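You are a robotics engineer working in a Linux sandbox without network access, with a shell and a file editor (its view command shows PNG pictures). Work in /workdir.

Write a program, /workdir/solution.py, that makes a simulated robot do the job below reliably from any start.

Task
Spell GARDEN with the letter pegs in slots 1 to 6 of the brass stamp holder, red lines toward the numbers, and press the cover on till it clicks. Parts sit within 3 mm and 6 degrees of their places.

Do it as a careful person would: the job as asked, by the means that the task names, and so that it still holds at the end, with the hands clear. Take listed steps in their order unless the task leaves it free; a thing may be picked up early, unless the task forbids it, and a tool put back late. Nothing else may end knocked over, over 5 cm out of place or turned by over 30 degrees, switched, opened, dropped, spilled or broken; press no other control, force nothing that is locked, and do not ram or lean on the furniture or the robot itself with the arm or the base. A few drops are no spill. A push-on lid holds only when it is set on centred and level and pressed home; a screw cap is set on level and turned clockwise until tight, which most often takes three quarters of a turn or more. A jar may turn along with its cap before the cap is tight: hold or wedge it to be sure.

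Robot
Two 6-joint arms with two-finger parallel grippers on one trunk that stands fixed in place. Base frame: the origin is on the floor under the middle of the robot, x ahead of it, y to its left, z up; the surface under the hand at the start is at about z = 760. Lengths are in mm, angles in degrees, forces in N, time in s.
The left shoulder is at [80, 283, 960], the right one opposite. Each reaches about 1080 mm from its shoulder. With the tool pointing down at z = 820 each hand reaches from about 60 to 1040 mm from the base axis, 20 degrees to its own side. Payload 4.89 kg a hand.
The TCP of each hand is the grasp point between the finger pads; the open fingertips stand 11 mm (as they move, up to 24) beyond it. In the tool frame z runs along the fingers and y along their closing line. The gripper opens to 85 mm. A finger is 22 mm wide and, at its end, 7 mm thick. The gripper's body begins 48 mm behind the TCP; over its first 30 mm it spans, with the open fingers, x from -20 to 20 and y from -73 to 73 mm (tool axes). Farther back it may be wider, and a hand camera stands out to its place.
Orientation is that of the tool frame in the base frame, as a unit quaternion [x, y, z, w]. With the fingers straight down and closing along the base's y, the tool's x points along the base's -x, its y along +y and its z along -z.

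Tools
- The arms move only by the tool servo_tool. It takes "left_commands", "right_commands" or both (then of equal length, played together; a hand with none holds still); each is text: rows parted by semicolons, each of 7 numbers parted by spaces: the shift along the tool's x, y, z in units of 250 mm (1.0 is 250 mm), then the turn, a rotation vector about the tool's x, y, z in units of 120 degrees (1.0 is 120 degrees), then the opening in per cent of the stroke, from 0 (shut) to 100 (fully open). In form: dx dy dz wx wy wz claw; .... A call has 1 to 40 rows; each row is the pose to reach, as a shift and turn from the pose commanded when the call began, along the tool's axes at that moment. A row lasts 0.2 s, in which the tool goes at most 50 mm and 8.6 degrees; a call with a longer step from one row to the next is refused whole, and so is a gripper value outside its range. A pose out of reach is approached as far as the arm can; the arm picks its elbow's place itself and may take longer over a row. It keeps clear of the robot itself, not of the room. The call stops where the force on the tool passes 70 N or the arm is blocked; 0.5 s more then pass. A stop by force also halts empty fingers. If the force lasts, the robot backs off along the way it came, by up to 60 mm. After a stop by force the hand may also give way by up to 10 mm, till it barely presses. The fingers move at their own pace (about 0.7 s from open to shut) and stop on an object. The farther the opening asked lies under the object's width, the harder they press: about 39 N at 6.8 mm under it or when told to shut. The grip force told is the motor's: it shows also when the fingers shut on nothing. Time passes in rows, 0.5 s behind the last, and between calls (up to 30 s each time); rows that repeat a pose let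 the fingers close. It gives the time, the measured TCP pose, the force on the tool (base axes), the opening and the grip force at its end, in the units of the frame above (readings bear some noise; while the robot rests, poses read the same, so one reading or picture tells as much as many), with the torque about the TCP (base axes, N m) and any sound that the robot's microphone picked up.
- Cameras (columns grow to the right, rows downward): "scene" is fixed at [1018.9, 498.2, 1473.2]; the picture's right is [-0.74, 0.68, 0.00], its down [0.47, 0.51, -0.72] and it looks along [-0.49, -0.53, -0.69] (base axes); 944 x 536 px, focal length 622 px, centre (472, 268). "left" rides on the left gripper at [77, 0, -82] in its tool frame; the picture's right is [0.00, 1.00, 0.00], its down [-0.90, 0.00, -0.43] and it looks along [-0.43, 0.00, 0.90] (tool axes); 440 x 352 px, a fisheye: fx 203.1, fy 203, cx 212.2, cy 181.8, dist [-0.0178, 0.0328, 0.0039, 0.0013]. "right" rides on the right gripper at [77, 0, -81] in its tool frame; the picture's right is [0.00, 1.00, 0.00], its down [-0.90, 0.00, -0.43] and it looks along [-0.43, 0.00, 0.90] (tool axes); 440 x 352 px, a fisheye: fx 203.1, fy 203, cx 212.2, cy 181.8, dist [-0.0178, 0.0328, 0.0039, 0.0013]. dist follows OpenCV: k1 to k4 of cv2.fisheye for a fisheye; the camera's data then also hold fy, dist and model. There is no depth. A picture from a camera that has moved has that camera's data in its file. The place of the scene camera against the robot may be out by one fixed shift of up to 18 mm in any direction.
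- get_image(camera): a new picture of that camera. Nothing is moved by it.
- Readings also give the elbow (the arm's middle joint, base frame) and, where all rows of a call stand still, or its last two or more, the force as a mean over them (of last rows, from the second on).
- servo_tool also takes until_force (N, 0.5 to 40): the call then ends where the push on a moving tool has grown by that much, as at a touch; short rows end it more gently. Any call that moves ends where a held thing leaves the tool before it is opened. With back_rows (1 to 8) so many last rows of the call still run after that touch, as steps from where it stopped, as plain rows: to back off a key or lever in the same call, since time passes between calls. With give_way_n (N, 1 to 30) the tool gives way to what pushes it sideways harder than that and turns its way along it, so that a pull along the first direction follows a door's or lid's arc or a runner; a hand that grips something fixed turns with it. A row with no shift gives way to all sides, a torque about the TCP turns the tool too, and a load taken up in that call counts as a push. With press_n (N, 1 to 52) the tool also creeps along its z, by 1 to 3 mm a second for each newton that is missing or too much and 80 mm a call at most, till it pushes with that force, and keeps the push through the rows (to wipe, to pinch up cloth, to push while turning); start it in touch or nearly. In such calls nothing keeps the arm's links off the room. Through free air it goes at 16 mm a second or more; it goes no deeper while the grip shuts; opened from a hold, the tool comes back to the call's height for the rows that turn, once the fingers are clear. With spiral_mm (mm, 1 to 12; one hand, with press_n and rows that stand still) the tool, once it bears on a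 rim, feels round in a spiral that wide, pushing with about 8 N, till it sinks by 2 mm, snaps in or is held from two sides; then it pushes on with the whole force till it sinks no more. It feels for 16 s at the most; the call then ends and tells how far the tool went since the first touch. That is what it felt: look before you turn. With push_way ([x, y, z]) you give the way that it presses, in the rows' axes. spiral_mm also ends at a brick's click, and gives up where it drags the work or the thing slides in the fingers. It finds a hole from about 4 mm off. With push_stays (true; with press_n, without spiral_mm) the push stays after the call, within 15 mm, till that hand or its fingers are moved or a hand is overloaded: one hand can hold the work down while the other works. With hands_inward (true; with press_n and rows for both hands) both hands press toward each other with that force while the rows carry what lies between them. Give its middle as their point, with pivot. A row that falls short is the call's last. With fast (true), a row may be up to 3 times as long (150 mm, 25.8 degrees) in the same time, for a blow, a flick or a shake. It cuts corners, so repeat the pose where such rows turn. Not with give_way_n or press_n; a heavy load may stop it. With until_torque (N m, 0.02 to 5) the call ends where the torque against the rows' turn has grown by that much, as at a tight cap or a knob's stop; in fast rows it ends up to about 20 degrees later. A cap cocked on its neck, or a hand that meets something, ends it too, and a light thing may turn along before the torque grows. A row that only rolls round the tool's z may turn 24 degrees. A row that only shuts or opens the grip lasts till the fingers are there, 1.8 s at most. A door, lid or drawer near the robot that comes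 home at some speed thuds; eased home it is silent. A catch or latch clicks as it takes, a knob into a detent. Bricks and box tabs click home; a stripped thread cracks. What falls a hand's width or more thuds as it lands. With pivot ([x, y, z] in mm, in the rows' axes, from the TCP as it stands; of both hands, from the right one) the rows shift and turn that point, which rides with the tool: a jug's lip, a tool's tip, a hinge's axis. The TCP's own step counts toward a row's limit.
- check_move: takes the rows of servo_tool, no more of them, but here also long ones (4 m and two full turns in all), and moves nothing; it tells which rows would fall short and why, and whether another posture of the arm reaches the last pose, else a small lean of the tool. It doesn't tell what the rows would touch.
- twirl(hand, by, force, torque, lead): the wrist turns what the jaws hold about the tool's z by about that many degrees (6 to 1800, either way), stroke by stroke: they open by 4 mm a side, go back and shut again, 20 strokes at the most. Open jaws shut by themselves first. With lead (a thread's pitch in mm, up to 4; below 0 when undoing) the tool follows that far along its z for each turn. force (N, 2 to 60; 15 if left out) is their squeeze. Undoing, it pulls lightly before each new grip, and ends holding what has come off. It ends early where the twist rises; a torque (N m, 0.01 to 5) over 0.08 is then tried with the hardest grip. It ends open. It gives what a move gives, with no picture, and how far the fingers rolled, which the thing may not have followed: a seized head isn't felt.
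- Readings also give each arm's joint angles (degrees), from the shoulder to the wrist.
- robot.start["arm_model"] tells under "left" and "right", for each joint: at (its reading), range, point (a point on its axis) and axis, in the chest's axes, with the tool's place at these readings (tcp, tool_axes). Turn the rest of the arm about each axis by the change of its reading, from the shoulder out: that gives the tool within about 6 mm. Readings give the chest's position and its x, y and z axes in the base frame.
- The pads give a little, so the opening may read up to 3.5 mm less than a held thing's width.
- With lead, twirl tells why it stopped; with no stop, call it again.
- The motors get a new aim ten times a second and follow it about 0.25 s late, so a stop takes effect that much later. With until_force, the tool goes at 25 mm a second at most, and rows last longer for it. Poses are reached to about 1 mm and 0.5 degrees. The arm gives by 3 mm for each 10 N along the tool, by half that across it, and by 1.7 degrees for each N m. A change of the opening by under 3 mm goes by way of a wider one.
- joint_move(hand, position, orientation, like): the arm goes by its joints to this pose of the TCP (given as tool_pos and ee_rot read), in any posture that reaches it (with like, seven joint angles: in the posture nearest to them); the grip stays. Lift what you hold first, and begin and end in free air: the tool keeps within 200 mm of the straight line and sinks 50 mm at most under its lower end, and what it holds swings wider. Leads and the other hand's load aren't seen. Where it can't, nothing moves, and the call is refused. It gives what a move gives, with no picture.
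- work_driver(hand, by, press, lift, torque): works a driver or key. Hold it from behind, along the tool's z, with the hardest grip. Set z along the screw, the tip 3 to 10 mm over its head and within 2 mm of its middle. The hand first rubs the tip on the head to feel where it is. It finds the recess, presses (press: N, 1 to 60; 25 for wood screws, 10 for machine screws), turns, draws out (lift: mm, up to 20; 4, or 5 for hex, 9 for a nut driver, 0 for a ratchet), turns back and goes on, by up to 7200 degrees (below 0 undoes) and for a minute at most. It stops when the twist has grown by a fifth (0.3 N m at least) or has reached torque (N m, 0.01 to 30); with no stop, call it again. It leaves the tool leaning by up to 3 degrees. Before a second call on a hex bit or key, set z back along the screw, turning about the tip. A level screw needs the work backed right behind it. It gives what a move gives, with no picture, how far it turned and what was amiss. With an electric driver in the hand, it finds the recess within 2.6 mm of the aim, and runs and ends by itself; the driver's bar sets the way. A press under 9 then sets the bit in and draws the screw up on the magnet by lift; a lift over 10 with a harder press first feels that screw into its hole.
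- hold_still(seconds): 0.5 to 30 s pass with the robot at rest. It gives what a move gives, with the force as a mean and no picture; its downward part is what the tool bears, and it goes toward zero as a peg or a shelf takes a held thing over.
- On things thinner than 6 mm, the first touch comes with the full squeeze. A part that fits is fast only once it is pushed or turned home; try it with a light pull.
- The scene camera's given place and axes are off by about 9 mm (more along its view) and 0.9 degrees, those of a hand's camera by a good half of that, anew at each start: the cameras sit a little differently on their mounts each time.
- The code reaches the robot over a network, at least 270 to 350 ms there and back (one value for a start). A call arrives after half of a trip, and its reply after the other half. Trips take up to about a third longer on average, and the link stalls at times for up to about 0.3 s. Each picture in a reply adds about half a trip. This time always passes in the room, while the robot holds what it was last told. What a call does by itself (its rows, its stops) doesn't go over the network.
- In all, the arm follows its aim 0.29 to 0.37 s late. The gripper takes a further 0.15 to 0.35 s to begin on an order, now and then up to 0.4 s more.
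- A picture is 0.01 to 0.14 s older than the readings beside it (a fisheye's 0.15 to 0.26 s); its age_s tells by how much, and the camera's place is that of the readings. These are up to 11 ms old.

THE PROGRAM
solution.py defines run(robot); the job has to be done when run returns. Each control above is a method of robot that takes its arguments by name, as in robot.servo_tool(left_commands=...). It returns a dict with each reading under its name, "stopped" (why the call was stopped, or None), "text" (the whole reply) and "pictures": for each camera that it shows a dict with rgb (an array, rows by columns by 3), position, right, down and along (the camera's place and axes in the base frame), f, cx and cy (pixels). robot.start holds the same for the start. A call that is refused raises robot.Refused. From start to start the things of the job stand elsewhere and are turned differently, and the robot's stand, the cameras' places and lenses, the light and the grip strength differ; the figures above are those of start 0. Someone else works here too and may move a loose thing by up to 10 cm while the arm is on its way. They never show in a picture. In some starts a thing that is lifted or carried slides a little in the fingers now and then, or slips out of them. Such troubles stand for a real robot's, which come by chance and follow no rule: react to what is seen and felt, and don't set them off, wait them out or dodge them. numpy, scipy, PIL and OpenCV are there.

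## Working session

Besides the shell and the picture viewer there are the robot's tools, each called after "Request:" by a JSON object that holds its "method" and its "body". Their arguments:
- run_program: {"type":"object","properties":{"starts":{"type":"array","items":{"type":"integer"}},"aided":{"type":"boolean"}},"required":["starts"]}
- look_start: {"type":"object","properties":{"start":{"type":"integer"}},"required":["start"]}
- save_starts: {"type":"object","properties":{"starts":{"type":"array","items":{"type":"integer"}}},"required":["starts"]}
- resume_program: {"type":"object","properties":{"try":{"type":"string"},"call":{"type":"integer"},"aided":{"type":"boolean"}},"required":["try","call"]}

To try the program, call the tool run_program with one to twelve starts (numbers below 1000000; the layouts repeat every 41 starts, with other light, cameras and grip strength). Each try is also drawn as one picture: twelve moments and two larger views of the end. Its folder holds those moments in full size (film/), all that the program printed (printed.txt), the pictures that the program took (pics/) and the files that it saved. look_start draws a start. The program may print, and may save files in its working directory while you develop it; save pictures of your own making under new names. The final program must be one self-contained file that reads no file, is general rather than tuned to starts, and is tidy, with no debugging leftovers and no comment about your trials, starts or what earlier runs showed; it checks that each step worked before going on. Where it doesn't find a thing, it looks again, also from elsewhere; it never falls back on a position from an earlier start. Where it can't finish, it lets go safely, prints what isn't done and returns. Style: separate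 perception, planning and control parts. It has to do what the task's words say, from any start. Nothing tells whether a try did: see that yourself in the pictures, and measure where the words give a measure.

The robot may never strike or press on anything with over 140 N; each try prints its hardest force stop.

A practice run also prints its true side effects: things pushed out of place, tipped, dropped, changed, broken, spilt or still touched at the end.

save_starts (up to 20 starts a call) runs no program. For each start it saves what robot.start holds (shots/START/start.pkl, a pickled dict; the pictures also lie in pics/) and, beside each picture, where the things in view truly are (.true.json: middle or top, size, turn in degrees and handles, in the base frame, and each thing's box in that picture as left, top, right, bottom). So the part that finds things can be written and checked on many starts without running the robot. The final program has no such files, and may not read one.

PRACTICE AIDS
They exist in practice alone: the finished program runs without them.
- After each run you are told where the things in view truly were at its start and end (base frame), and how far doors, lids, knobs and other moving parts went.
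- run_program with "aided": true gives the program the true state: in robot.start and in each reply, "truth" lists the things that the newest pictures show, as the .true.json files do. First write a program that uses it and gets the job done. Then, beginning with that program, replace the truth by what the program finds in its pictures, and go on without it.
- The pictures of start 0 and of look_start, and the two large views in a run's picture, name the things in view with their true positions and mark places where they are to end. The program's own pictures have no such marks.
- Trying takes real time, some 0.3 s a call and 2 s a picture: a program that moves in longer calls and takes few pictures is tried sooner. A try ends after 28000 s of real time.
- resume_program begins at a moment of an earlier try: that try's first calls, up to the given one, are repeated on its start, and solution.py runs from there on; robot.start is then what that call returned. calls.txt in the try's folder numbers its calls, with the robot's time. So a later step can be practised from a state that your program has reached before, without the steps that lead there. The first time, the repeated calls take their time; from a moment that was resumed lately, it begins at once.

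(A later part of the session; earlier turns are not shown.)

```bash
cd /workdir && cat parts/h_job.py
```

```text
class Arms:
    """Both arms. One works at a time, while the other waits at its own side."""

    def __init__(self, robot, scene):
        self.scene = scene
        self.by_side = {side: Arm(robot, side) for side in ("left", "right")}
        self.parked = set()

    def __iter__(self):
        return iter(self.by_side.values())

    def __getitem__(self, side):
        return self.by_side[side]

    def nearest(self, point):
        """The arm that holds something, else the one nearer to the point."""
        return min(self, key=lambda arm: (not arm.grip, norm(point - arm.kinematics.base)))

    def park(self, arm):
        if arm not in self.parked:
            base = arm.kinematics.base
            place = [base[0] + 440, base[1] + 110 * np.sign(base[1]), self.scene.table + 220]
            arm.travel(Pose(place, DOWN), self.scene.table + TRAVEL_HEIGHT)
            self.parked.add(arm)

    def go(self, arm, goal, opening=FULL_OPENING):
        for other in self:
            if other is not arm:
                self.park(other)
        self.parked.discard(arm)
        if not arm.grip:
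            arm.opening = opening
        arm.travel(goal, self.scene.table + TRAVEL_HEIGHT)


# ======================================================================================
# Looking about
# ======================================================================================

OVERVIEW = 255.0
STATIONS = {"left": [(805, 60), (615, 60), (615, 250), (805, 250), (805, 440), (615, 440)],
            "right": [(805, -130), (615, -130), (615, -340), (805, -340)]}
OTHER_STATIONS = {"left": [(700, -20), (560, 150), (850, 150), (700, 350), (560, 540), (780, 560)],
                  "right": [(560, -40), (850, -40), (700, -240), (560, -460), (800, -460)]}
CALIBRATION_VIEWS = [(215, 0, 0), (160, 0, 25), (190, 0, -20), (150, -80, 0), (150, 80, 0)]  # distance, yaw, tilt


def in_working_area(point):
    return 420 < point[0] < 930 and abs(point[1]) < 660


class Lookout:
    """Takes the hands' cameras about and keeps the scene up to date."""

    def __init__(self, arms, scene, planner):
        self.arms, self.scene, self.planner = arms, scene, planner

    def look(self, arm, target, sights):
        """Views of a point from those sights (distance, yaw, tilt) that the arm can take."""
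        views = []
        for sight in sights:
            tool = self.planner.viewpoint(arm.side, arm.camera.mount, target, *sight)
            if tool:
                tool = tool.at_height(max(tool.p[2], self.scene.table + TRAVEL_HEIGHT)) if arm.grip else tool
                self.arms.go(arm, tool)
                views.append(arm.photograph())
        return views

    def overviews(self, arm, places):
        """Views from above of one place after the other, each taken when it is asked for."""
        for x, y in places:
            yield from self.look(arm, np.array([x, y, self.scene.table]), [(OVERVIEW, 0, 0)])

    def find_holder(self, arm):
        scene = self.scene
        x, y = scene.holder.p[:2] if scene.holder else (670, 40)
        around = [(x, y), (x + 20, y + 110), (x + 20, y - 110), (x - 90, y), (x + 110, y)]
        for view in self.overviews(arm, around + STATIONS[arm.side] + OTHER_STATIONS[arm.side]):
            holder = find_holder(view, scene.table, scene.filled)
            if holder:
                scene.holder = holder
                return
        raise Trouble("the holder is not to be seen")

    def follow_holder(self, arm, view, screens=NOTHING):
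        """Refit the holder to a view; if it has been moved, find it again and give False."""
        holder = track_holder(view, self.scene.holder, self.scene.filled, screens)
        if holder:
            self.scene.holder = holder
        else:
            self.find_holder(arm)
        return holder is not None

    def calibrate(self, arm):
        """Measure how the camera sits on the hand, from views all round the empty holder."""
        scene = self.scene
        for attempt in range(4):
            if attempt or not scene.holder:
                self.find_holder(arm)
            sights = [(distance + 10 * attempt, yaw + 12 * attempt, tilt) for distance, yaw, tilt in CALIBRATION_VIEWS]
            views = self.look(arm, scene.holder.p, sights)
            bodies = [spot_holder(view, scene.table)[0] for view in views]
            middle = np.median([body.p for body in bodies], 0)
            pairs = [(view, body) for view, body in zip(views, bodies) if norm(body.p - middle) < 20]
            if len(pairs) >= 4:
                holder, share = calibrate(arm.camera, *zip(*pairs), scene.table)
                if share > 0.75 - 0.05 * attempt:
                    scene.holder, scene.table = holder, holder.p[2] - HOLDER_HEIGHT
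                    return
                arm.camera.mount = arm.camera.given_mount
        raise Trouble(f"the {arm.side} camera could not be calibrated")

    def first_survey(self):
        views = []
        for arm in self.arms:
            self.calibrate(arm)
            views += self.overviews(arm, STATIONS[arm.side])
        self.note_all(views)

    def survey(self, stations):
        self.note_all([view for arm in self.arms for view in self.overviews(arm, stations[arm.side])])

    def note_all(self, views):
        self.scene.cover = find_cover(views, self.scene.table) or self.scene.cover
        self.scene.spots = even_spots(views, self.scene.table)
        self.note_pegs(views, in_working_area)

    def note_pegs(self, views, wanted):
        """Enter the pegs that the views show, and drop those that they speak against."""
        found = find_pegs(views, self.scene.table, wanted, self.scene.solids(*self.scene.pegs))
        letters, kept = {peg.letter for peg in found} - {None}, []
        for old in self.scene.pegs:
            twin = next((peg for peg in found if norm(peg.middle - old.middle) < 18), None)
            seen = best_views(views, old.middle, 2)
            if twin:
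                twin.letter = twin.letter or (None if old.letter in letters else old.letter)
            elif old.letter not in letters and not (wanted(old.middle) and seen and evidence_for(seen, old.pose) < 0.3):
                kept.append(old)
        self.scene.pegs = kept + found

    def search_around(self, point):
        """Look over the neighbourhood of a point afresh."""
        x, y = point[:2]
        arm = self.arms.nearest(point)
        views = list(self.overviews(arm, [(x - 10, y - 60), (x + 110, y), (x - 10, y + 60)]))
        holder = next(filter(None, (find_holder(view, self.scene.table, self.scene.filled) for view in views)), None)
        self.scene.holder = holder or self.scene.holder
        self.scene.cover = self.scene.cover or find_cover(views, self.scene.table)
        self.note_pegs(views, lambda place: in_working_area(place) and norm((place - point)[:2]) < 170)

    def examine(self, peg):
        """Look at a peg closely, from the side of its letter if it lies."""
        face, middle = peg.pose.R[:, 2], peg.middle
        yaw = heading(-face) if abs(face[2]) < 0.9 else 0.0
        arm = self.arms.nearest(middle)
        views = self.look(arm, middle, [(165, yaw - 35, -15), (150, yaw, 25), (165, yaw + 35, -15)])
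        if len(views) < 2:
            views += self.look(arm, middle, [(160, -60, 0), (160, 60, 0)])
        self.note_pegs(views, lambda place: norm((place - middle)[:2]) < 75)
        for other in self.scene.pegs:
            other.examined |= norm(other.middle - middle) < 25

    def candidate(self, letter):
        """The peg with this letter, else a fallen one whose letter is hidden; examined if it isn't upright."""
        scene = self.scene
        for stations in (None, OTHER_STATIONS, STATIONS):
            if stations:
                self.survey(stations)
            for _ in range(12):
                peg = scene.peg(letter)
                if peg and (peg.upright or peg.examined):
                    return peg
                doubtful = [other for other in scene.pegs if not other.examined and (stations or not other.letter)]
                peg = peg or min(doubtful, key=lambda other: other.likeness, default=None)
                if not peg:
                    break
                self.examine(peg)
            hidden = [peg for peg in scene.pegs if not peg.letter and not peg.upright]
            if hidden:
                return max(hidden, key=lambda peg: peg.evidence)
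        raise Trouble(f"the peg {letter} is not to be seen")

    def examine_cover(self):
        """Look at the cover closely from both sides, searching for it if it isn't where it was."""
        scene = self.scene
        for stations in (None, None, OTHER_STATIONS, STATIONS, None):
            if stations:
                self.survey(stations)
            if scene.cover:
                yaw = wrap(2 * scene.cover.yaw + 180) / 2
                sights = [(165, yaw - 50, 0), (185, yaw, -20), (165, yaw + 50, 0)]
                views = self.look(self.arms.nearest(scene.cover.p), scene.cover.p, sights)
                pose, share = fit_cover(views, scene.cover, [3, 3, 3, 0, 3, 2])
                if share > 0.45:
                    scene.cover = pose
                    return
                place, scene.cover = scene.cover.p, None
                self.search_around(place)
        raise Trouble("the cover is not to be seen")


# ======================================================================================
# The job
# ======================================================================================

SHANK_LENGTH = PEG_LENGTH - HEAD_LENGTH
COVER_SEAT = Pose([0, 0, PLATE_HEIGHT])
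PIN_HEIGHT = 15.0


class Job:
    """Sets the six pegs and then the cover, checking each step and taking it up again if it failed."""

    def __init__(self, robot):
        self.scene = Scene()
        self.arms = Arms(robot, self.scene)
        self.planner = Planner(self.scene, {arm.side: arm.kinematics for arm in self.arms})
        self.lookout = Lookout(self.arms, self.scene, self.planner)
        self.covered, self.letter_in_hand, self.doubted = False, None, []

    def do(self):
        if not self.persist(self.lookout.first_survey, tries=2):
            return
        for _ in range(3):
            for slot in range(len(WORD)):
                if slot not in self.scene.filled:
                    self.persist(self.set_letter, slot)
            if self.persist(self.proofread) and len(self.scene.filled) == len(WORD):
                self.covered = self.persist(self.set_cover)
                return

    def persist(self, step, *arguments, tries=5):
        """Run a step until it works, tidying up after each failure; False if it never does."""
        for _ in range(tries):
            try:
                self.tidy_up()
                step(*arguments)
                return True
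            except Trouble as trouble:
                print(f"{step.__name__}: {trouble}")
                self.doubted += [] if trouble.place is None else [trouble.place]
        return False

    def tidy_up(self):
        """Put down whatever a hand still holds, and look where things may have changed."""
        for arm in self.arms:
            if arm.grip:
                self.put_down(arm, self.planner.refuges(arm.side, arm.grip, arm.pose))
        while self.doubted:
            self.lookout.search_around(self.doubted.pop())

    def finish(self):
        self.doubted.clear()
        for arm in self.arms:
            self.persist(self.arms.park, arm, tries=2)
        undone = [f"{letter} is not in slot {slot + 1}" for slot, letter in enumerate(WORD) if slot not in self.scene.filled]
        undone += [] if self.covered else ["the cover is not on"]
        print("Not done: " + "; ".join(undone) if undone else f"{WORD} is set and the cover has clicked on.")

    # ---- Taking and putting down

    def take(self, arm, tool, grip):
        """Go in along the fingers to this pose and close on the thing there."""
        entry = arm.aim
        above = tool @ Pose([0, 0, (tool.inv() @ entry).p[2] + 4])
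        arm.feel([(above, 4.0), (tool @ Pose([0, 0, -4]), 4.0), (tool, 2.0)], force=4)
        opening = arm.opening
        if norm(arm.pose.p - tool.p) > 5:
            problem = "a finger met something"
        elif not arm.close_on(grip):
            problem = "the fingers closed on nothing"
        else:
            return
        self.planner.failed.append(tool)
        self.release(arm, opening)
        raise Trouble(problem, tool.p)

    def release(self, arm, opening):
        """Open the fingers and draw them back until they are clear."""
        arm.open(opening)
        arm.play(line(arm.aim, self.planner.approach(arm.aim, opening), 10.0))

    def put_down(self, arm, places):
        """Lower what the hand holds onto the first of these places that is free."""
        grip = arm.grip
        for place in itertools.islice(places, 4):
            tool = place @ grip.tool
            self.arms.go(arm, tool.shifted(SAFE_HEIGHT * UP))
            arm.feel([(tool.shifted((BOARD_HEIGHT + 3) * UP), 5.0), (tool.shifted(-5 * UP), 1.5)], force=3)
            if arm.pose.p[2] < tool.p[2] + BOARD_HEIGHT + 6:
                rest = arm.pose @ grip.tool.inv()
                self.release(arm, grip.width + 10)
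                if grip.solid is COVER:
                    self.scene.cover = rest
                else:
                    self.scene.pegs.append(Peg(rest, self.letter_in_hand))
                return
            self.scene.spots = [spot for spot in self.scene.spots if norm((spot - place.p)[:2]) > 45]
        raise Trouble("there is no free place to put something down")

    # ---- The pegs

    def set_letter(self, slot):
        scene, letter = self.scene, WORD[slot]
        for _ in range(10):
            peg = self.lookout.candidate(letter)
            grips, obstacles = setting_grips(slot, scene.filled), scene.solids(peg)
            pickup = peg.upright and self.planner.delivery(peg.pose, grips, scene.seat(slot), obstacles)
            if pickup:
                self.insert(self.pick_peg(peg, pickup), slot)
                return
            plan = self.planner.regrip(peg, slot)
            if not plan:
                raise Trouble("a peg lies where no hand can take it", peg.middle)
            self.put_down(self.pick_peg(peg, plan[0]), plan[1])
        raise Trouble(f"the peg {letter} does not come to stand")

    def pick_peg(self, peg, pickup):
        """Take a last look at a peg and grip it; gives the arm that holds it."""
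        arm, scene = self.arms[pickup.side], self.scene
        self.arms.go(arm, self.planner.approach(peg.pose @ pickup.grip.tool, pickup.opening), pickup.opening)
        seen = confirm_peg(arm.photograph(), peg, scene.solids(peg))
        if not seen:
            raise Trouble("the peg is not where it was", peg.middle)
        scene.pegs[scene.pegs.index(peg)] = seen
        if seen.letter != peg.letter or seen.pose.apart(peg.pose)[1] > 25:
            raise Trouble("the peg is not as it was read")
        self.take(arm, seen.pose @ pickup.grip.tool, pickup.grip)
        scene.pegs.remove(seen)
        arm.grip.tool, self.letter_in_hand = seen.pose.inv() @ arm.pose, seen.letter
        return arm

    def sight_peg(self, arm, slot):
        """Measure the held peg and the holder in one picture; False if the holder had been moved."""
        view = arm.photograph()
        pose = find_held_peg(view, arm.pose @ arm.grip.tool.inv(), WORD[slot])
        if not pose:
            raise Trouble("the peg sits badly in the fingers")
        arm.grip.tool = pose.inv() @ arm.pose
        return self.lookout.follow_holder(arm, view, PEG.at(pose).grown(1.0))

    def insert(self, arm, slot):
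        scene = self.scene

        def raised(height):
            return scene.seat(slot).shifted(height * UP) @ arm.grip.tool

        for _ in range(4):
            self.arms.go(arm, raised(SHANK_LENGTH + SAFE_HEIGHT - HOLDER_HEIGHT))
            if self.sight_peg(arm, slot):
                arm.feel([(raised(SHANK_LENGTH + 26), 4.0), (raised(SHANK_LENGTH + 4), 4.0)], force=4)
                if self.sight_peg(arm, slot):
                    break
        else:
            raise Trouble("the holder does not stay in sight")
        for attempt in range(3):
            arm.feel([(raised(SHANK_LENGTH + 2), 1.5), (raised(SHANK_LENGTH - 5), 1.5), (raised(-4), 3.0)], force=8)
            short = arm.pose.p[2] - raised(0).p[2]
            if short > SHANK_LENGTH - 6 and attempt:
                arm.search(force=10, width=3)
                short = arm.pose.p[2] - raised(0).p[2]
            if short < SHANK_LENGTH - 6:
                break
            arm.feel([(raised(SHANK_LENGTH + 4), 3.0)], force=8)
            if not self.sight_peg(arm, slot):
                raise Trouble("the holder was moved")
        else:
            raise Trouble("the peg does not enter its slot")
        self.release(arm, arm.grip.width + 8)
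        self.check_seated(arm, slot)

    def check_seated(self, arm, slot):
        scene, view = self.scene, arm.photograph()
        filled = tuple(sorted(scene.filled + (slot,)))
        holder = track_holder(view, scene.holder, filled) or scene.holder
        peg = refine_peg([view], holder @ seat(slot))
        if peg.letter != WORD[slot] or np.any(np.array(peg.pose.apart(holder @ seat(slot))) > [2.5, 5.0]):
            raise Trouble("the peg is not down in its slot", holder.p)
        scene.holder, scene.filled = holder, filled

    def proofread(self):
        """Read the word in the holder; a slot that doesn't show its letter counts as empty again."""
        scene = self.scene
        arm = self.arms.nearest(scene.cover.p if scene.cover else scene.holder.p)
        yaw = wrap(2 * scene.holder.yaw + 180) / 2
        views = self.lookout.look(arm, scene.holder.p, [(160, yaw, 15)])
        if not views or not self.lookout.follow_holder(arm, views[0]):
            raise Trouble("the holder was moved")
        likeness = letters_seated(views, scene.holder, scene.filled)
        scene.filled = tuple(slot for slot in scene.filled if likeness[slot] is None or likeness[slot] > 0.7)

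    # ---- The cover

    def set_cover(self):
        scene = self.scene
        self.lookout.examine_cover()
        cover, obstacles = scene.cover, scene.solids(scene.cover)
        options = [(self.planner.delivery(cover, KNOB_GRIPS, goal, obstacles, -1.0), goal)
                   for goal in (scene.holder @ COVER_SEAT @ Pose(R=rot_z(turn)) for turn in (0, 180))]
        options = [(pickup, goal) for pickup, goal in options if pickup]
        if not options:
            raise Trouble("no arm reaches both the cover and the holder")
        pickup, goal = min(options, key=lambda option: abs(wrap(option[1].yaw - cover.yaw)))
        self.press_on(self.pick_cover(pickup), scene.holder.inv() @ goal)

    def pick_cover(self, pickup):
        arm, scene = self.arms[pickup.side], self.scene
        opening = pickup.opening + 4
        self.arms.go(arm, self.planner.approach(scene.cover @ pickup.grip.tool, opening), opening)
        cover, share = fit_cover([arm.photograph()], scene.cover, [1, 1, 0.5, 0, 0.5, 1], (3, 2, 2))
        if share < 0.4:
            raise Trouble("the cover is not as it was seen")
        self.take(arm, cover @ pickup.grip.tool, pickup.grip)
        scene.cover, arm.grip.tool = None, cover.inv() @ arm.pose
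        return arm

    def sight_cover(self, arm):
        """Measure the held cover and the holder in one picture; False if the holder had been moved."""
        view = arm.photograph()
        pose, share = fit_cover([view], arm.pose @ arm.grip.tool.inv(), [1, 1.5, 1, 0, 1.5, 4])
        if share < 0.5:
            raise Trouble("the cover sits badly in the fingers")
        arm.grip.tool = pose.inv() @ arm.pose
        return self.lookout.follow_holder(arm, view, COVER.at(pose).grown(1.0))

    def press_on(self, arm, cover_seat):
        scene = self.scene

        def raised(height):
            return (scene.holder @ cover_seat).shifted(height * UP) @ arm.grip.tool

        for _ in range(4):
            self.arms.go(arm, raised(SAFE_HEIGHT - HOLDER_HEIGHT))
            if self.sight_cover(arm):
                arm.feel([(raised(PIN_HEIGHT + 20), 3.0), (raised(PIN_HEIGHT + 4), 3.0)], force=4)
                if self.sight_cover(arm):
                    break
        else:
            raise Trouble("the holder does not stay in sight")
        arm.sounds.clear()
        for attempt in range(3):
            arm.feel([(raised(PIN_HEIGHT + 2), 1.5), (raised(PIN_HEIGHT - 5), 1.5), (raised(-3), 2.0)], force=6)
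            if arm.pose.p[2] - raised(0).p[2] < 5:
                break
            arm.feel([(raised(PIN_HEIGHT + 4), 3.0)], force=8)
            if not self.sight_cover(arm):
                raise Trouble("the holder was moved")
        else:
            raise Trouble("the cover does not find its pins")
        arm.feel([(raised(-9), 1.5)], force=15)
        clicked = any("snap" in sound or "click" in sound for sound in arm.sounds)
        self.release(arm, arm.grip.width + 16)
        scene.cover = scene.holder @ cover_seat
        if not clicked:
            raise Trouble("the cover did not click")


def run(robot):
    job = Job(robot)
    try:
        job.do()
    finally:
        job.finish()
```

```bash
cd /workdir && cat debug_tail.py dev.py t17.py ed.py build.sh; ls runs
```

```text
# ---------------------------------------------------------------- development logging
import pickle as _pickle, time as _time, builtins as _builtins, traceback as _tb, functools as _ft, re as _re
np.set_printoptions(precision=2, suppress=True, linewidth=200)
_LOG = dict(views=[], calls=[], start=None); _STATE = dict(t=0.0, truth={}, depth=0, job=None)
def note(*a):
    with open("notes.txt", "a") as f: _builtins.print("%6.1f" % _STATE["t"], " " * _STATE["depth"], *a, file=f)
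def print(*a):
    note("PRINT", *a); _builtins.print(*[str(x)[:150] for x in a])
def _fmt(x):
    if isinstance(x, Pose): return "<%s yaw %.1f z%s>" % (x.p, x.yaw, x.R[:, 2])
    if isinstance(x, Peg): return "Peg(%s mid %s yaw %.1f z%s like %.2f ev %.2f)" % (x.letter, x.middle, x.pose.yaw, x.pose.R[:, 2], x.likeness, x.evidence)
    if isinstance(x, Arm): return x.side
    if isinstance(x, View): return "view%s" % getattr(x, "n", "")
    if isinstance(x, Pickup): return "Pickup(%s w%.0f open %.0f cost %.1f %s)" % (x.side, x.grip.width, x.opening, x.cost, _fmt(x.grip.tool))
    if isinstance(x, (list, tuple)): return "[" + ("\n            " if x and isinstance(x[0], Peg) else " ").join(_fmt(y) for y in x) + "]"
    if isinstance(x, (float, np.floating)): return "%.2f" % x
    if isinstance(x, (int, str, bool, dict, type(None), np.ndarray, np.bool_)): return str(x)
    return "_"
def _trace(owner, name, args=True, brief=False):
    f = owner[name] if isinstance(owner, dict) else getattr(owner, name)
    @_ft.wraps(f)
    def g(*a, **k):
        if not brief: note(">", name, _fmt([x for x in a if _fmt(x) != "_"]) if args else "")
        _STATE["depth"] += 1; t = _time.process_time()
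        try: r = f(*a, **k)
        finally: _STATE["depth"] -= 1
        if brief or r is not None: note("<", name, _fmt(r), "cpu %.1f" % (_time.process_time() - t))
        return r
    if isinstance(owner, dict): owner[name] = g
    else: setattr(owner, name, g)
for _owner, _names in ((Job, "set_letter pick_peg insert check_seated proofread set_cover pick_cover press_on take put_down let_go"),
                       (Lookout, "find_holder calibrate survey search_around examine examine_cover candidate")):
    for _n in _names.split():
        if hasattr(_owner, _n): _trace(_owner, _n)
for _n in "calibrate find_pegs find_cover find_holder track_holder confirm_peg find_held_peg letters_seated".split():
    if _n in globals(): _trace(globals(), _n, brief=True)
_trace(Planner, "regrip", brief=True)
_photo = Arm.photograph
def _photograph(self):
    v = _photo(self); v.n = len(_LOG["views"]); job = _STATE["job"]; pic = _STATE["pic"]
    stack = [f.name for f in _tb.extract_stack() if f.name not in ("g", "_photograph")][-6:]
    _LOG["views"].append(dict(side=self.side, pic=pic, pose=(v.tool.p, v.tool.R), width=self.read("grip_width"), tag="/".join(stack), t=_STATE["t"],
                              mount=(self.camera.mount.p, self.camera.mount.R), truth=_STATE.get("seen"), filled=job.scene.filled,
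                              holder=job.scene.holder and (job.scene.holder.p, job.scene.holder.R), grip=self.grip and (self.grip.tool.p, self.grip.tool.R)))
    note("view%d" % v.n, self.side, "/".join(stack[-3:]), v.tool.p)
    return v
Arm.photograph = _photograph
_play = Arm.play
def _logged_play(self, poses, **o):
    try: return _play(self, poses, **o)
    finally:
        r = self.reading; extra = [l[:110] for l in r["text"].split("\n") if not _re.match("left|right|chest|time", l)]
        if o or extra or len(poses) == 1:
            note("  .", self.side, len(poses), o, self.pose.p, "err", self.pose.p - poses[-1].p, "F", self.read("contact_force"), "M", self.read("moment"), "w", self.read("grip_width"), self.read("finger_force"), extra)
Arm.play = _logged_play
class _Proxy:
    def __init__(self, robot): self.robot, self.start, self.Refused = robot, robot.start, robot.Refused
    def __getattr__(self, name):
        def call(**k):
            r = getattr(self.robot, name)(**k); _STATE["t"] = r.get("time") or _STATE["t"]
            _LOG["calls"].append((name, k, r))
            if name == "get_image": _STATE["pic"] = r["pictures"][k["camera"]]; _STATE["seen"] = r.get("truth")
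            for t in r.get("truth") or []:
                t = {"yaw": 0, "tilt": 0, "foot_top_z": 0, "centre": [0, 0, 0], **t}
                old = _STATE["truth"].get(t["name"]); _STATE["truth"][t["name"]] = t
                if old and (norm(np.array(old["centre"]) - t["centre"]) > 1.5 or abs(wrap(old["yaw"] - t["yaw"])) > 1.5 or old["tilt"] != t["tilt"]):
                    note("    TRUE", t["name"], t["centre"], "yaw", t["yaw"], "tilt", t["tilt"], t["foot_top_z"])
            return r
        return call
_init = Job.__init__
def _job_init(self, robot): _init(self, robot); _STATE["job"] = self
Job.__init__ = _job_init
_run = run
def run(robot):
    _LOG["start"] = dict(robot.start); t0 = _time.time()
    try: _run(_Proxy(robot))
    except BaseException: note(_tb.format_exc()); raise
    finally:
        note("END real %.0f cpu %.0f" % (_time.time() - t0, _time.process_time()))
        if type(robot).__name__ != "Replay": _pickle.dump(_LOG, open("log.pkl", "wb"))
"""offline helpers: load the parts, load logs"""
import sys,pickle,glob,json,time,os
from mont import montage
from truth import start_truth
SRC=''.join(open(f).read() for f in sorted(glob.glob('/workdir/parts/[a-y]_*.py')))
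open('/workdir/tmp/allparts.py','w').write(SRC)
sys.path.insert(0,'/workdir/tmp')
from allparts import *
np.set_printoptions(precision=2,suppress=True,linewidth=170)
def u8(a): return np.clip(a,0,255).astype(np.uint8)
def load_old(run):
    L=pickle.load(open(f'runs/{run}/log.pkl','rb')); cams={}; V=[]
    for l in L:
        if l['side']=='scene': continue
        if l['side'] not in cams: cams[l['side']]=Camera(l['pic'],Pose(*l['pose']))
        v=View(l['pic']['rgb'],cams[l['side']],Pose(*l['pose']),min(85,l.get('width',85))); v.tag=l['tag']; v.side=l['side']; v.truth=l.get('truth'); V.append(v)
    return V,cams
E12=[(i,j) for i in range(8) for j in range(i) if bin(i^j).count('1')==1]
def crop(v,p,half,k):
    c=np.round(v.project(np.array(p,float))).astype(int); org=c-half
    M=np.array([[k,0,-org[0]*k+(k-1)/2],[0,k,-org[1]*k+(k-1)/2]],float)
    return cv2.warpAffine(u8(v.rgb),M,(int(2*half*k),int(2*half*k)),flags=cv2.INTER_CUBIC),org
def whole(v,k=1): return cv2.resize(u8(v.rgb),None,fx=k,fy=k,interpolation=cv2.INTER_CUBIC)
def dots(im,uv,k,org=(0,0),col=(0,255,0),r=1):
    for q in uv: cv2.circle(im,tuple((((q-org+.5)*k-.5)*16).astype(int)),r*16,col,-1,cv2.LINE_AA,4)
def draw(im,v,B,k,org=(0,0),col=(0,255,0)):
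    for c in B.corners:
        for i,j in E12:
            uv=v.project(c[i]+np.linspace(0,1,8)[:,None]*(c[j]-c[i]))
            cv2.polylines(im,[(((uv-org+.5)*k-.5)*16).astype(np.int32)],False,col,1,cv2.LINE_AA,4)
def load_cal(run):
    V,cams=load_old(run); s=int(run.split('start')[1]); M=pickle.load(open('tmp/mounts2.pkl','rb'))
    for side in cams:
        if (s,side) in M: cams[side].mount=Pose(*M[s,side])
    return V,cams
def flat(v,pose,w,h,res):
    u=(np.arange(int(w*res))+.5)/res-w/2; t=-((np.arange(int(h*res))+.5)/res-h/2)
    P=pose.p+u[None,:,None]*pose.R[:,0]+t[:,None,None]*pose.R[:,1]
    m=v.project(P).astype(np.float32)
    return cv2.remap(v.rgb,m[...,0],m[...,1],cv2.INTER_CUBIC)
def top_pose(t): return Pose(t['centre'],rot_z(t['yaw'])).at_height(t['foot_top_z'][1])
def load(run):
    L=pickle.load(open(f'/workdir/runs/{run}/log.pkl','rb')); V=[]; cams={}
    for n,l in enumerate(L['views']):
        key=(l['side'],l['mount'][0].tobytes())
        if key not in cams: cams[key]=Camera(L['start']['pictures'][l['side']],Pose(L['start'][l['side']+'_tool_pos'],Rotation.from_quat(L['start'][l['side']+'_ee_rot']).as_matrix())); cams[key].mount=Pose(*l['mount'])
        v=View(l['pic']['rgb'],cams[key],Pose(*l['pose']),l['width']); v.n=n; v.tag=l['tag']; v.side=l['side']; v.t=l['t']; v.filled=l['filled']
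        v.truth={t['name']:t for t in l['truth'] or []}; v.holder=l['holder'] and Pose(*l['holder']); v.grip=l['grip'] and Pose(*l['grip']); V.append(v)
    return V
def held_letter(v):
    p=(v.tool@v.grip.inv())(PEG_MIDDLE); c=[(norm(p-t['centre']),k[7].upper(),t) for k,t in v.truth.items() if 'peg' in k]
    return min(c,key=lambda c:c[0]) if c else (99,None,None)
from dev import *
ims=[];lab=[]
for run in ['012_start0','012_start22']:
    V=[v for v in load(run) if 'sight_peg' in v.tag]
    for v in V[::4][:12]:
        e=v.tool@v.grip.inv(); d,L,t=held_letter(v)
        p=fit_peg([v],e,L,[1.5,.7,.5,.7,1.5,1]); m=face_matches([v],p)
        r=e.inv()@p
        print(run,v.n,L,'%.1f'%d,r.p,turn_of(r.R),read_letter([v],p),'ev %.2f %.2f'%(evidence_for([v],p),evidence_for([v],e)),v.shows(p(FACE_POINTS)).mean().round(2),m and m[0].likeness(p))
        im,org=crop(v,e(PEG_MIDDLE*.5),45,3); im2=im.copy(); draw(im2,v,PEG.at(p),3,org); ims.append(im if len(ims)%2 else im2); lab.append(v.n)
cv2.imwrite('tmp/a.png',montage(ims,6,1,lab))
def sub(f,a,b,n=1):
    f=f if '/' in f or f.endswith('.py') else __import__('glob').glob(f'/workdir/parts/{f}_*.py')[0]
    s=open(f).read(); assert s.count(a)==n,(f,s.count(a),a); open(f,'w').write(s.replace(a,b))
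def between(f,a,b,new):
    f=f if '/' in f or f.endswith('.py') else __import__('glob').glob(f'/workdir/parts/{f}_*.py')[0]
    s=open(f).read(); assert s.count(a)==1,(f,s.count(a),a); i=s.index(a); j=s.index(b,i+len(a)) if b else len(s); open(f,'w').write(s[:i]+new+s[j:])
#!/bin/bash
# build.sh [final]
cd /workdir; cat parts/[a-y]_*.py > solution.py; [ "$1" = final ] || cat debug_tail.py >> solution.py; python -m py_compile solution.py && wc -l solution.py
004_start10
005_start0
006_start0
006_start13
006_start22
006_start36
007_start1
007_start7
008_start3
009_start3
010_start1
010_start22
011_start1
011_start22
012_start0
012_start22
```

```bash
cd /workdir && time python t17.py && head -150 runs/012_start0/notes.txt | cut -c1-220
```

```text
012_start0 41 G 0.7 [-0.12  0.06 -0.09] [ 0.34 -0.66  0.21] (None, np.float64(0.784029458304857)) ev 0.97 0.89 1.0 [0.78 0.74 0.75 0.76 0.6  0.74 0.72 0.57 0.76]
012_start0 54 A 1.4 [ 0.43  1.97 -0.04] [ 0.74 -1.88 -0.31] ('A', np.float64(0.8678435175646754)) ev 1.31 0.27 1.0 [0.78 0.87 0.83 0.79 0.65 0.82 0.74 0.66 0.81]
012_start0 70 R 2.9 [0.63 0.81 0.01] [-0.27 -0.63 -0.02] (None, np.float64(0.7385568591997561)) ev 1.14 0.79 1.0 [0.68 0.7  0.71 0.69 0.57 0.74 0.65 0.55 0.7 ]
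012_start0 90 D 0.7 [ 0.09 -0.05  0.09] [ 0.24 -1.84  0.1 ] (None, np.float64(0.8304541637515959)) ev 0.92 0.76 1.0 [0.8  0.78 0.81 0.83 0.62 0.8  0.73 0.59 0.82]
012_start0 98 E 1.7 [-0.35  0.59  0.1 ] [ 0.25 -1.53 -0.37] (None, np.float64(0.8476930932343909)) ev 1.09 0.78 1.0 [0.79 0.75 0.8  0.78 0.85 0.76 0.77 0.71 0.81]
012_start0 105 N 2.5 [-0.04 -0.01  0.03] [-0.1   0.21  0.19] ('N', np.float64(0.895505459232859)) ev 1.64 1.63 1.0 [0.78 0.81 0.86 0.8  0.64 0.9  0.73 0.62 0.84]
012_start0 119 R 0.7 [0.04 1.22 0.13] [-0.05 -1.38 -0.56] (None, np.float64(0.8484424845858607)) ev 1.02 0.56 1.0 [0.79 0.81 0.85 0.8  0.64 0.83 0.75 0.62 0.83]
012_start0 144 D 0.2 [0.1 0.4 0. ] [ 0.07 -0.37 -0.09] (None, np.float64(0.8165226285916103)) ev 0.91 0.84 1.0 [0.79 0.79 0.81 0.82 0.62 0.79 0.73 0.6  0.81]
012_start0 152 E 1.5 [ 0.5  -0.04  0.08] [ 0.53 -0.84  0.12] (None, np.float64(0.7397943812519205)) ev 1.02 0.81 1.0 [0.71 0.69 0.7  0.67 0.74 0.66 0.7  0.63 0.71]
012_start0 172 R 0.5 [-0.04  0.07  0.11] [ 0.04 -1.31 -0.26] (None, np.float64(0.8384433958970005)) ev 0.92 0.81 1.0 [0.78 0.8  0.84 0.8  0.63 0.82 0.74 0.61 0.82]
012_start0 180 D 2.7 [ 1.91 -0.08 -0.26] [ 0.49  0.8  -0.82] (None, np.float64(0.8307044750956118)) ev 0.66 1.03 1.0 [0.8  0.8  0.82 0.82 0.63 0.79 0.75 0.62 0.83]
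012_start0 188 E 0.7 [ 0.17  0.05 -0.17] [ 0.62 -0.44  0.81] (None, np.float64(0.7709327234528296)) ev 0.92 0.85 1.0 [0.71 0.69 0.69 0.66 0.77 0.66 0.71 0.64 0.7 ]
012_start22 22 G 1.3 [-0.68  0.87  0.08] [-0.46 -0.78  0.39] (None, np.float64(0.8026838867972478)) ev 1.18 0.91 1.0 [0.8  0.68 0.76 0.78 0.67 0.68 0.73 0.54 0.76]
012_start22 30 G 1.6 [-0.53 -0.7   0.06] [-0.39  0.64  0.51] (None, np.float64(0.796355183592531)) ev 1.08 0.69 1.0 [0.8  0.66 0.74 0.77 0.67 0.65 0.72 0.53 0.74]
012_start22 50 A 1.3 [-0.36 -0.23  0.2 ] [-0.79  0.17  0.19] (None, np.float64(0.8526963132131242)) ev 1.43 1.38 1.0 [0.75 0.85 0.82 0.75 0.65 0.76 0.7  0.62 0.76]
012_start22 61 R 1.3 [-0.22  0.54  0.  ] [ 0.59 -0.43  0.26] ('R', np.float64(0.9373252499547406)) ev 1.60 1.71 1.0 [0.87 0.85 0.94 0.89 0.76 0.87 0.81 0.58 0.91]
012_start22 66 R 2.8 [-0.64  0.23  0.09] [ 0.12  0.21 -0.31] (None, np.float64(0.6217990915481836)) ev 0.26 0.14 0.94 [0.56 0.58 0.62 0.58 0.49 0.6  0.51 0.5  0.59]
012_start22 78 D 1.1 [-0.44  1.5   0.11] [-0.97 -1.51 -0.02] (None, np.float64(0.8550830399824809)) ev 1.11 0.56 1.0 [0.8  0.72 0.81 0.86 0.68 0.75 0.73 0.55 0.83]
012_start22 86 E 1.6 [-0.34 -0.17  0.02] [-0.93  0.98  0.22] (None, np.float64(0.8426774528012518)) ev 1.04 0.89 1.0 [0.64 0.59 0.64 0.62 0.84 0.55 0.64 0.71 0.66]
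012_start22 101 N 3.2 [ 0.84  0.93 -0.21] [ 0.67 -0.05 -0.61] ('N', np.float64(0.8918245013221291)) ev 0.93 0.52 1.0 [0.79 0.81 0.86 0.8  0.67 0.89 0.74 0.58 0.82]
012_start22 109 G 1.9 [-0.44  0.01  0.15] [ 0.05 -0.32  0.24] (None, np.float64(0.7956509598936595)) ev 1.15 1.15 1.0 [0.8  0.67 0.74 0.77 0.68 0.66 0.72 0.53 0.75]
012_start22 117 A 0.8 [-0.83  0.74  0.08] [ 0.14 -0.4  -0.32] (None, np.float64(0.835458974291748)) ev 1.41 0.97 1.0 [0.74 0.84 0.8  0.74 0.64 0.74 0.69 0.62 0.75]
012_start22 128 D 0.8 [ 0.05  0.17 -0.02] [ 0.   -0.35  0.27] (None, np.float64(0.8502080238308608)) ev 1.23 1.13 1.0 [0.81 0.73 0.81 0.85 0.68 0.76 0.73 0.56 0.83]
012_start22 136 D 0.7 [-0.03  0.55  0.06] [ 0.04 -0.37  0.03] (None, np.float64(0.8592940260057459)) ev 1.24 1.03 1.0 [0.82 0.75 0.82 0.86 0.69 0.77 0.74 0.59 0.84]
   0.0  > calibrate [left]
   0.0   > find_holder [left]
   6.2    view0 left find_holder/overviews/look [672.2  42.6 923.4]
   6.2     < letters_seated {} cpu 0.0
   6.2     < letters_seated {} cpu 0.0
   6.2    < find_holder <[721.31 -23.48 780.  ] yaw -105.0 z[0. 0. 1.]> cpu 0.3
   9.3   view1 left first_survey/calibrate/look [734.2 -19.9 904.4]
  12.8   view2 left first_survey/calibrate/look [739.6   2.7 835. ]
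  17.6   view3 left first_survey/calibrate/look [706.5 -22.2 882. ]
  23.2   view4 left first_survey/calibrate/look [729.6 -55.4 842.3]
  31.8   view5 left first_survey/calibrate/look [725.2   8.8 843.3]
  31.8   < calibrate [<[722.81 -21.81 780.7 ] yaw -105.2 z[0. 0. 1.]> 0.93] cpu 0.1
  38.0  view6 left first_survey/overviews/look [806.5  60.4 918.9]
  41.1  view7 left first_survey/overviews/look [615.1  62.6 916.4]
  44.1  view8 left first_survey/overviews/look [617.1 250.2 917.2]
  47.2  view9 left first_survey/overviews/look [805.9 250.4 917.3]
  50.4  view10 left first_survey/overviews/look [806.1 442.1 919. ]
  53.5  view11 left first_survey/overviews/look [618.3 441.2 916.3]
  53.5  > calibrate [right]
  60.5   view12 right first_survey/calibrate/look [738.3 -21.  905.8]
  63.9   view13 right first_survey/calibrate/look [755.9 -36.2 835.2]
  68.2   view14 right first_survey/calibrate/look [709.7 -22.  884.1]
  73.6   view15 right first_survey/calibrate/look [729.6 -55.9 844.1]
  82.2   view16 right first_survey/calibrate/look [728.2  12.4 843.6]
  82.2   < calibrate [<[722.73 -21.85 779.9 ] yaw -105.1 z[0. 0. 1.]> 0.95] cpu 0.1
  88.4  view17 right first_survey/overviews/look [ 807.2 -132.6  915.6]
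  91.5  view18 right first_survey/overviews/look [ 618.3 -130.1  915.8]
  94.5  view19 right first_survey/overviews/look [ 617.3 -341.3  915.3]
  97.7  view20 right first_survey/overviews/look [ 808.5 -340.8  915.8]
  97.7  < find_cover <[ 712.99 -245.33  790.57] yaw 87.1 z[-0.   -0.01  1.  ]> cpu 2.6
  97.7  < find_pegs [Peg(S mid [738.67 244.87 787.26] yaw -175.5 z[0. 0. 1.] like 0.98 ev 1.19)
            Peg(T mid [670.89 269.38 787.14] yaw 2.7 z[0. 0. 1.] like 0.98 ev 1.05)
            Peg(N mid [ 622.68 -198.32  786.46] yaw -49.0 z[0. 0. 1.] like 0.98 ev 1.13)
            Peg(D mid [647.04 323.53 787.27] yaw 104.7 z[0. 0. 1.] like 0.97 ev 1.34)
            Peg(E mid [628.29 157.84 787.11] yaw -81.4 z[0. 0. 1.] like 0.98 ev 1.06)
            Peg(B mid [ 612.49 -240.54  786.49] yaw 91.2 z[0. 0. 1.] like 0.98 ev 1.30)
            Peg(None mid [732.38 102.84 771.15] yaw 120.0 z[-0.48 -0.88  0.01] like 0.91 ev 1.25)
            Peg(None mid [830.15 206.51 772.62] yaw -144.9 z[0.97 0.2  0.12] like 0.00 ev 1.00)
            Peg(None mid [ 641.25 -420.38  776.24] yaw 174.3 z[ 0.06 -0.08 -1.  ] like 0.00 ev 1.41)] cpu 2.3
  97.7  > set_letter [0]
  97.7   > candidate [G]
  97.7    > examine [Peg(None mid [830.15 206.51 772.62] yaw -144.9 z[0.97 0.2  0.12] like 0.00 ev 1.00)]
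 115.6     view21 left candidate/examine/look [822.1 209.8 848.5]
 130.1     view22 left candidate/examine/look [776.7 195.8 833.9]
 135.6     view23 left candidate/examine/look [824.2 200.3 848.3]
 135.6     < find_pegs [Peg(G mid [827.85 206.   773.45] yaw -167.5 z[0.98 0.13 0.16] like 0.96 ev 1.64)] cpu 0.3
 135.6   < candidate Peg(G mid [827.85 206.   773.45] yaw -167.5 z[0.98 0.13 0.16] like 0.96 ev 1.64) cpu 0.5
 135.6   < regrip [Pickup(left w26 open 38 cost 3.0 <[24.01  0.   -9.  ] yaw 180.0 z[-1.  0. -0.]>) _] cpu 0.4
 135.6   > pick_peg [Peg(G mid [827.85 206.   773.45] yaw -167.5 z[0.98 0.13 0.16] like 0.96 ev 1.64)
            Pickup(left w26 open 38 cost 3.0 <[24.01  0.   -9.  ] yaw 180.0 z[-1.  0. -0.]>)]
 141.5    view24 left persist/set_letter/pick_peg [825.8 205.5 845.6]
 141.5    < confirm_peg Peg(G mid [827.86 206.1  773.43] yaw -168.3 z[0.98 0.13 0.16] like 0.96 ev 1.82) cpu 0.0
 141.5    > take [left <[833.32 206.55 798.66] yaw 7.6 z[ 0.16  0.03 -0.99]>]
 146.0       . left 14 {'until_force': 4} [833.7 206.6 798.9] err [0.38 0.05 0.24] F [-0.3, -0.5, -0.4] M [0.0, 0.01, -0.01] w 37.9 0.0 []
 147.9       . left 1 {} [833.7 206.6 798.9] err [0.19 0.03 0.12] F [1.5, 0.0, 0.3] M [0.0, 0.01, 0.04] w 25.9 38.7 []
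 147.9   < pick_peg left cpu 0.1
 147.9   > put_down [left]
 152.6        TRUE letter g peg [599.0, 79.0, 830.0] yaw 52.0 tilt 91 [819.0, 841.0]
 156.3        TRUE letter g peg [600.0, 84.0, 772.0] yaw 98.0 tilt 90 [760.0, 783.0]
 156.3      . left 21 {'until_force': 3} [609.7  81.  805.7] err [ 0.12 -0.3  16.12] F [1.0, -1.6, 3.9] M [-0.01, 0.01, 0.0] w 14.8 3.2 ['stopped in row 14 (left hand): the force on the tool changed by as much as was ask
 156.3  PRINT set_letter: the left hand lost what it held
 156.3  > search_around [[609.7  81.  805.7]]
 161.7       TRUE letter g peg [599.0, 85.0, 770.0] yaw -172.0 tilt 90 [760.0, 781.0]
 164.5   view25 left search_around/overviews/look [600.8  20.9 916.5]
 167.2   view26 left search_around/overviews/look [719.7  82.7 916.2]
 169.9   view27 left search_around/overviews/look [601.7 140.7 916.8]
 169.9    < letters_seated {} cpu 0.0
 169.9    < letters_seated {} cpu 0.0
 169.9   < find_holder <[719.29 -22.47 779.9 ] yaw -105.3 z[0. 0. 1.]> cpu 0.2
 169.9   < find_pegs [Peg(E mid [628.47 157.91 787.49] yaw -81.3 z[0. 0. 1.] like 0.99 ev 0.88)
            Peg(None mid [599.92  85.52 771.13] yaw -20.0 z[ 0.99  0.15 -0.07] like 0.00 ev 1.28)
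            Peg(None mid [735.52 101.92 767.65] yaw 165.7 z[-0.46 -0.89 -0.06] like 0.00 ev 0.94)] cpu 0.5
 169.9  > set_letter [0]
 169.9   > candidate [G]
 169.9    > examine [Peg(None mid [ 641.25 -420.38  776.24] yaw 174.3 z[ 0.06 -0.08 -1.  ] like 0.00 ev 1.41)]
 178.3     view28 right candidate/examine/look [ 646.6 -427.3  854.5]
 183.6     view29 right candidate/examine/look [ 694.4 -420.5  836.4]
 189.1     view30 right candidate/examine/look [ 649.8 -415.1  853.3]
 189.1     < find_pegs [Peg(None mid [ 642.   -419.91  776.81] yaw -5.7 z[-0.02 -0.04 -1.  ] like 0.00 ev 1.37)] cpu 0.2
 189.1    > examine [Peg(None mid [599.92  85.52 771.13] yaw -20.0 z[ 0.99  0.15 -0.07] like 0.00 ev 1.28)]
 201.8     view31 left candidate/examine/look [546.6  77.9 832.4]
 207.2     view32 left candidate/examine/look [593.3  80.8 845.2]
 207.2     < find_pegs [Peg(E mid [628.29 158.22 786.69] yaw -81.4 z[0. 0. 1.] like 0.98 ev 1.19)
            Peg(None mid [599.72  85.61 771.33] yaw 92.4 z[ 0.99  0.13 -0.  ] like 0.94 ev 1.43)] cpu 0.3
 207.2    > examine [Peg(None mid [735.52 101.92 767.65] yaw 165.7 z[-0.46 -0.89 -0.06] like 0.00 ev 0.94)]
 216.8     view33 left candidate/examine/look [742.9 105.7 840.6]
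 222.2     view34 left candidate/examine/look [760.5 148.9 831.4]
 227.7     view35 left candidate/examine/look [733.1 109.  841.6]
 227.7     < find_pegs [Peg(A mid [732.53 103.61 771.43] yaw 98.0 z[-0.5  -0.86  0.  ] like 0.93 ev 1.59)] cpu 0.3
 227.7   < candidate Peg(None mid [599.72  85.61 771.33] yaw 92.4 z[ 0.99  0.13 -0.  ] like 0.94 ev 1.43) cpu 1.3
 227.7   < regrip [Pickup(left w26 open 33 cost 4.5 <[20.79  0.    3.  ] yaw 180.0 z[-0.87  0.   -0.5 ]>) _] cpu 0.3
 227.7   > pick_peg [Peg(None mid [599.72  85.61 771.33] yaw 92.4 z[ 0.99  0.13 -0.  ] like 0.94 ev 1.43)
            Pickup(left w26 open 33 cost 4.5 <[20.79  0.    3.  ] yaw 180.0 z[-0.87  0.   -0.5 ]>)]
 241.4    view36 left persist/set_letter/pick_peg [650.7  92.7 843.3]
 241.4    < confirm_peg Peg(None mid [599.86  85.51 771.3 ] yaw 116.4 z[0.99 0.13 0.  ] like 0.94 ev 1.51) cpu 0.0
 241.4    > take [left <[621.06  88.62 792.18] yaw 7.3 z[-0.49 -0.08 -0.87]>]
 246.7       . left 18 {'until_force': 4} [620.2  89.8 790.3] err [-0.86  1.18 -1.88] F [-0.7, -1.3, -0.6] M [-0.01, -0.04, 0.0] w 32.7 0.2 []
 248.4         TRUE letter g peg [599.0, 87.0, 771.0] yaw 151.0 tilt 90 [760.0, 781.0]
 248.4       . left 1 {} [620.2  89.8 790.3] err [-0.43  0.59 -0.94] F [-0.3, -0.5, 0.0] M [-0.02, 0.01, 0.01] w 26.0 38.6 []
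 248.4   < pick_peg left cpu 0.1
 248.4   > put_down [left]
 253.7        TRUE letter g peg [600.0, 82.0, 856.0] yaw -143.0 tilt 13 [834.0, 877.0]
 255.9        TRUE letter g peg [599.0, 81.0, 836.0] yaw -142.0 tilt 1 [817.0, 854.0]
 260.6        TRUE letter g peg [600.0, 81.0, 779.0] yaw -142.0 tilt 1 [760.0, 797.0]
 260.6      . left 21 {'until_force': 3} [584.3  69.5 800.3] err [ 0.19 -0.13  6.1 ] F [0.9, 0.1, 0.5] M [0.04, -0.03, -0.03] w 26.0 38.3 ['stopped in row 19 (left hand): the force on the tool changed by as much as was a
 262.8        TRUE letter g peg [599.0, 81.0, 778.0] yaw -142.0 tilt 0 [760.0, 797.0]
 262.8      . left 1 {} [583.3  68.7 800.4] err [-0.81 -0.93  0.1 ] F [0.2, 0.7, -1.0] M [-0.02, 0.02, 0.01] w 35.4 0.0 []
 265.6   > candidate [G]
 265.6    > examine [Peg(None mid [600.19  79.78 779.45] yaw -143.0 z[0. 0. 1.] like 0.00 ev 0.00)]
 273.6     view37 left candidate/examine/look [607.8  74.4 856.7]
 278.7     view38 left candidate/examine/look [653.8  79.8 834.6]
 284.2     view39 left candidate/examine/look [607.1  83.2 856.1]
 284.2     < find_pegs [Peg(G mid [599.45  81.04 778.86] yaw -142.1 z[0. 0. 1.] like 0.98 ev 2.18)] cpu 0.2
 284.2   < candidate Peg(G mid [599.45  81.04 778.86] yaw -142.1 z[0. 0. 1.] like 0.98 ev 2.18) cpu 0.4
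 284.2   > pick_peg [Peg(G mid [599.45  81.04 778.86] yaw -142.1 z[0. 0. 1.] like 0.98 ev 2.18)
            Pickup(left w26 open 38 cost 2.2 <[ 0.    0.   13.01] yaw -0.0 z[ 0.  0. -1.]>)]
 288.4    view40 left persist/set_letter/pick_peg [599.3  81.1 843.2]
 288.4    < confirm_peg Peg(G mid [599.53  81.32 779.03] yaw -142.6 z[0. 0. 1.] like 0.98 ev 2.09) cpu 0.1
 288.4    > take [left <[599.53  81.32 810.54] yaw -142.6 z[ 0.  0. -1.]>]
 292.3       . left 11 {'until_force': 4} [598.5  80.4 811. ] err [-1.03 -0.92  0.46] F [-0.5, 0.5, 0.2] M [0.02, -0.01, 0.04] w 38.0 0.1 []
 294.2       . left 1 {} [598.6  80.6 811. ] err [-0.42 -0.26  0.23] F [0.3, 0.5, 0.7] M [0.03, 0.0, 0.01] w 25.8 38.7 []
 294.2   < pick_peg left cpu 0.1
 294.2   > insert [left 0]
 298.5        TRUE letter g peg [734.0, 31.0, 837.0] yaw -105.0 tilt 0 [818.0, 855.0]
 298.5    view41 left set_letter/insert/sight_peg [734.1  30.6 869.1]
 298.5    < find_held_peg None cpu 0.1
 298.5  PRINT set_letter: the peg sits badly in the fingers
 298.5  > put_down [left]
 302.1       TRUE letter g peg [601.0, 19.0, 838.0] yaw -105.0 tilt 0 [820.0, 857.0]
 306.9       TRUE letter g peg [600.0, 19.0, 779.0] yaw -105.0 tilt 0 [760.0, 797.0]
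 306.9     . left 21 {'until_force': 3} [600.3  18.6 811. ] err [ 0.66 -0.07  5.58] F [0.4, 0.5, 0.7] M [-0.04, 0.0, 0.0] w 25.8 38.8 ['stopped in row 20 (left hand): the force on the tool changed by as much as was asked
 308.6     . left 1 {} [600.7  18.4 811.1] err [ 1.06 -0.27  0.1 ] F [0.8, -0.7, 0.9] M [0.0, -0.01, 0.03] w 35.2 0.2 []
 310.5  > set_letter [0]
 310.5   > candidate [G]
 310.5   < candidate Peg(G mid [600.48  19.96 779.04] yaw -105.3 z[ 0.   -0.01  1.  ] like 0.00 ev 0.00) cpu 0.0
 310.5   > pick_peg [Peg(G mid [600.48  19.96 779.04] yaw -105.3 z[ 0.   -0.01  1.  ] like 0.00 ev 0.00)
            Pickup(left w26 open 38 cost 2.3 <[ 0.    0.   13.01] yaw -0.0 z[ 0.  0. -1.]>)]
 312.9    view42 left persist/set_letter/pick_peg [601.   20.  842.4]
 312.9    < confirm_peg Peg(G mid [601.31  19.56 778.98] yaw -105.4 z[0. 0. 1.] like 0.97 ev 1.76) cpu 0.1
 312.9    > take [left <[601.31  19.56 810.49] yaw -105.4 z[ 0.  0. -1.]>]
 316.9       . left 11 {'until_force': 4} [602.7  19.  810.4] err [ 1.39 -0.56 -0.09] F [0.7, -1.0, 0.1] M [-0.03, 0.0, -0.01] w 37.9 0.1 []
 318.6       . left 1 {} [602.8  19.1 810.6] err [ 0.79 -0.18  0.15] F [-0.4, -0.1, -0.1] M [0.0, -0.01, -0.02] w 25.9 39.4 []
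 318.6   < pick_peg left cpu 0.1
 318.6   > insert [left 0]
 322.5        TRUE letter g peg [733.0, 29.0, 836.0] yaw -105.0 tilt 0 [817.0, 855.0]
 322.5    view43 left set_letter/insert/sight_peg [733.6  29.4 867.8]
 322.5    < find_held_peg None cpu 0.1
 322.5  PRINT set_letter: the peg sits badly in the fingers
 322.5  > put_down [left]
 326.1       TRUE letter g peg [602.0, 21.0, 839.0] yaw -105.0 tilt 0 [821.0, 858.0]
real	0m15.498s
user	0m14.976s
sys	0m0.724s
```

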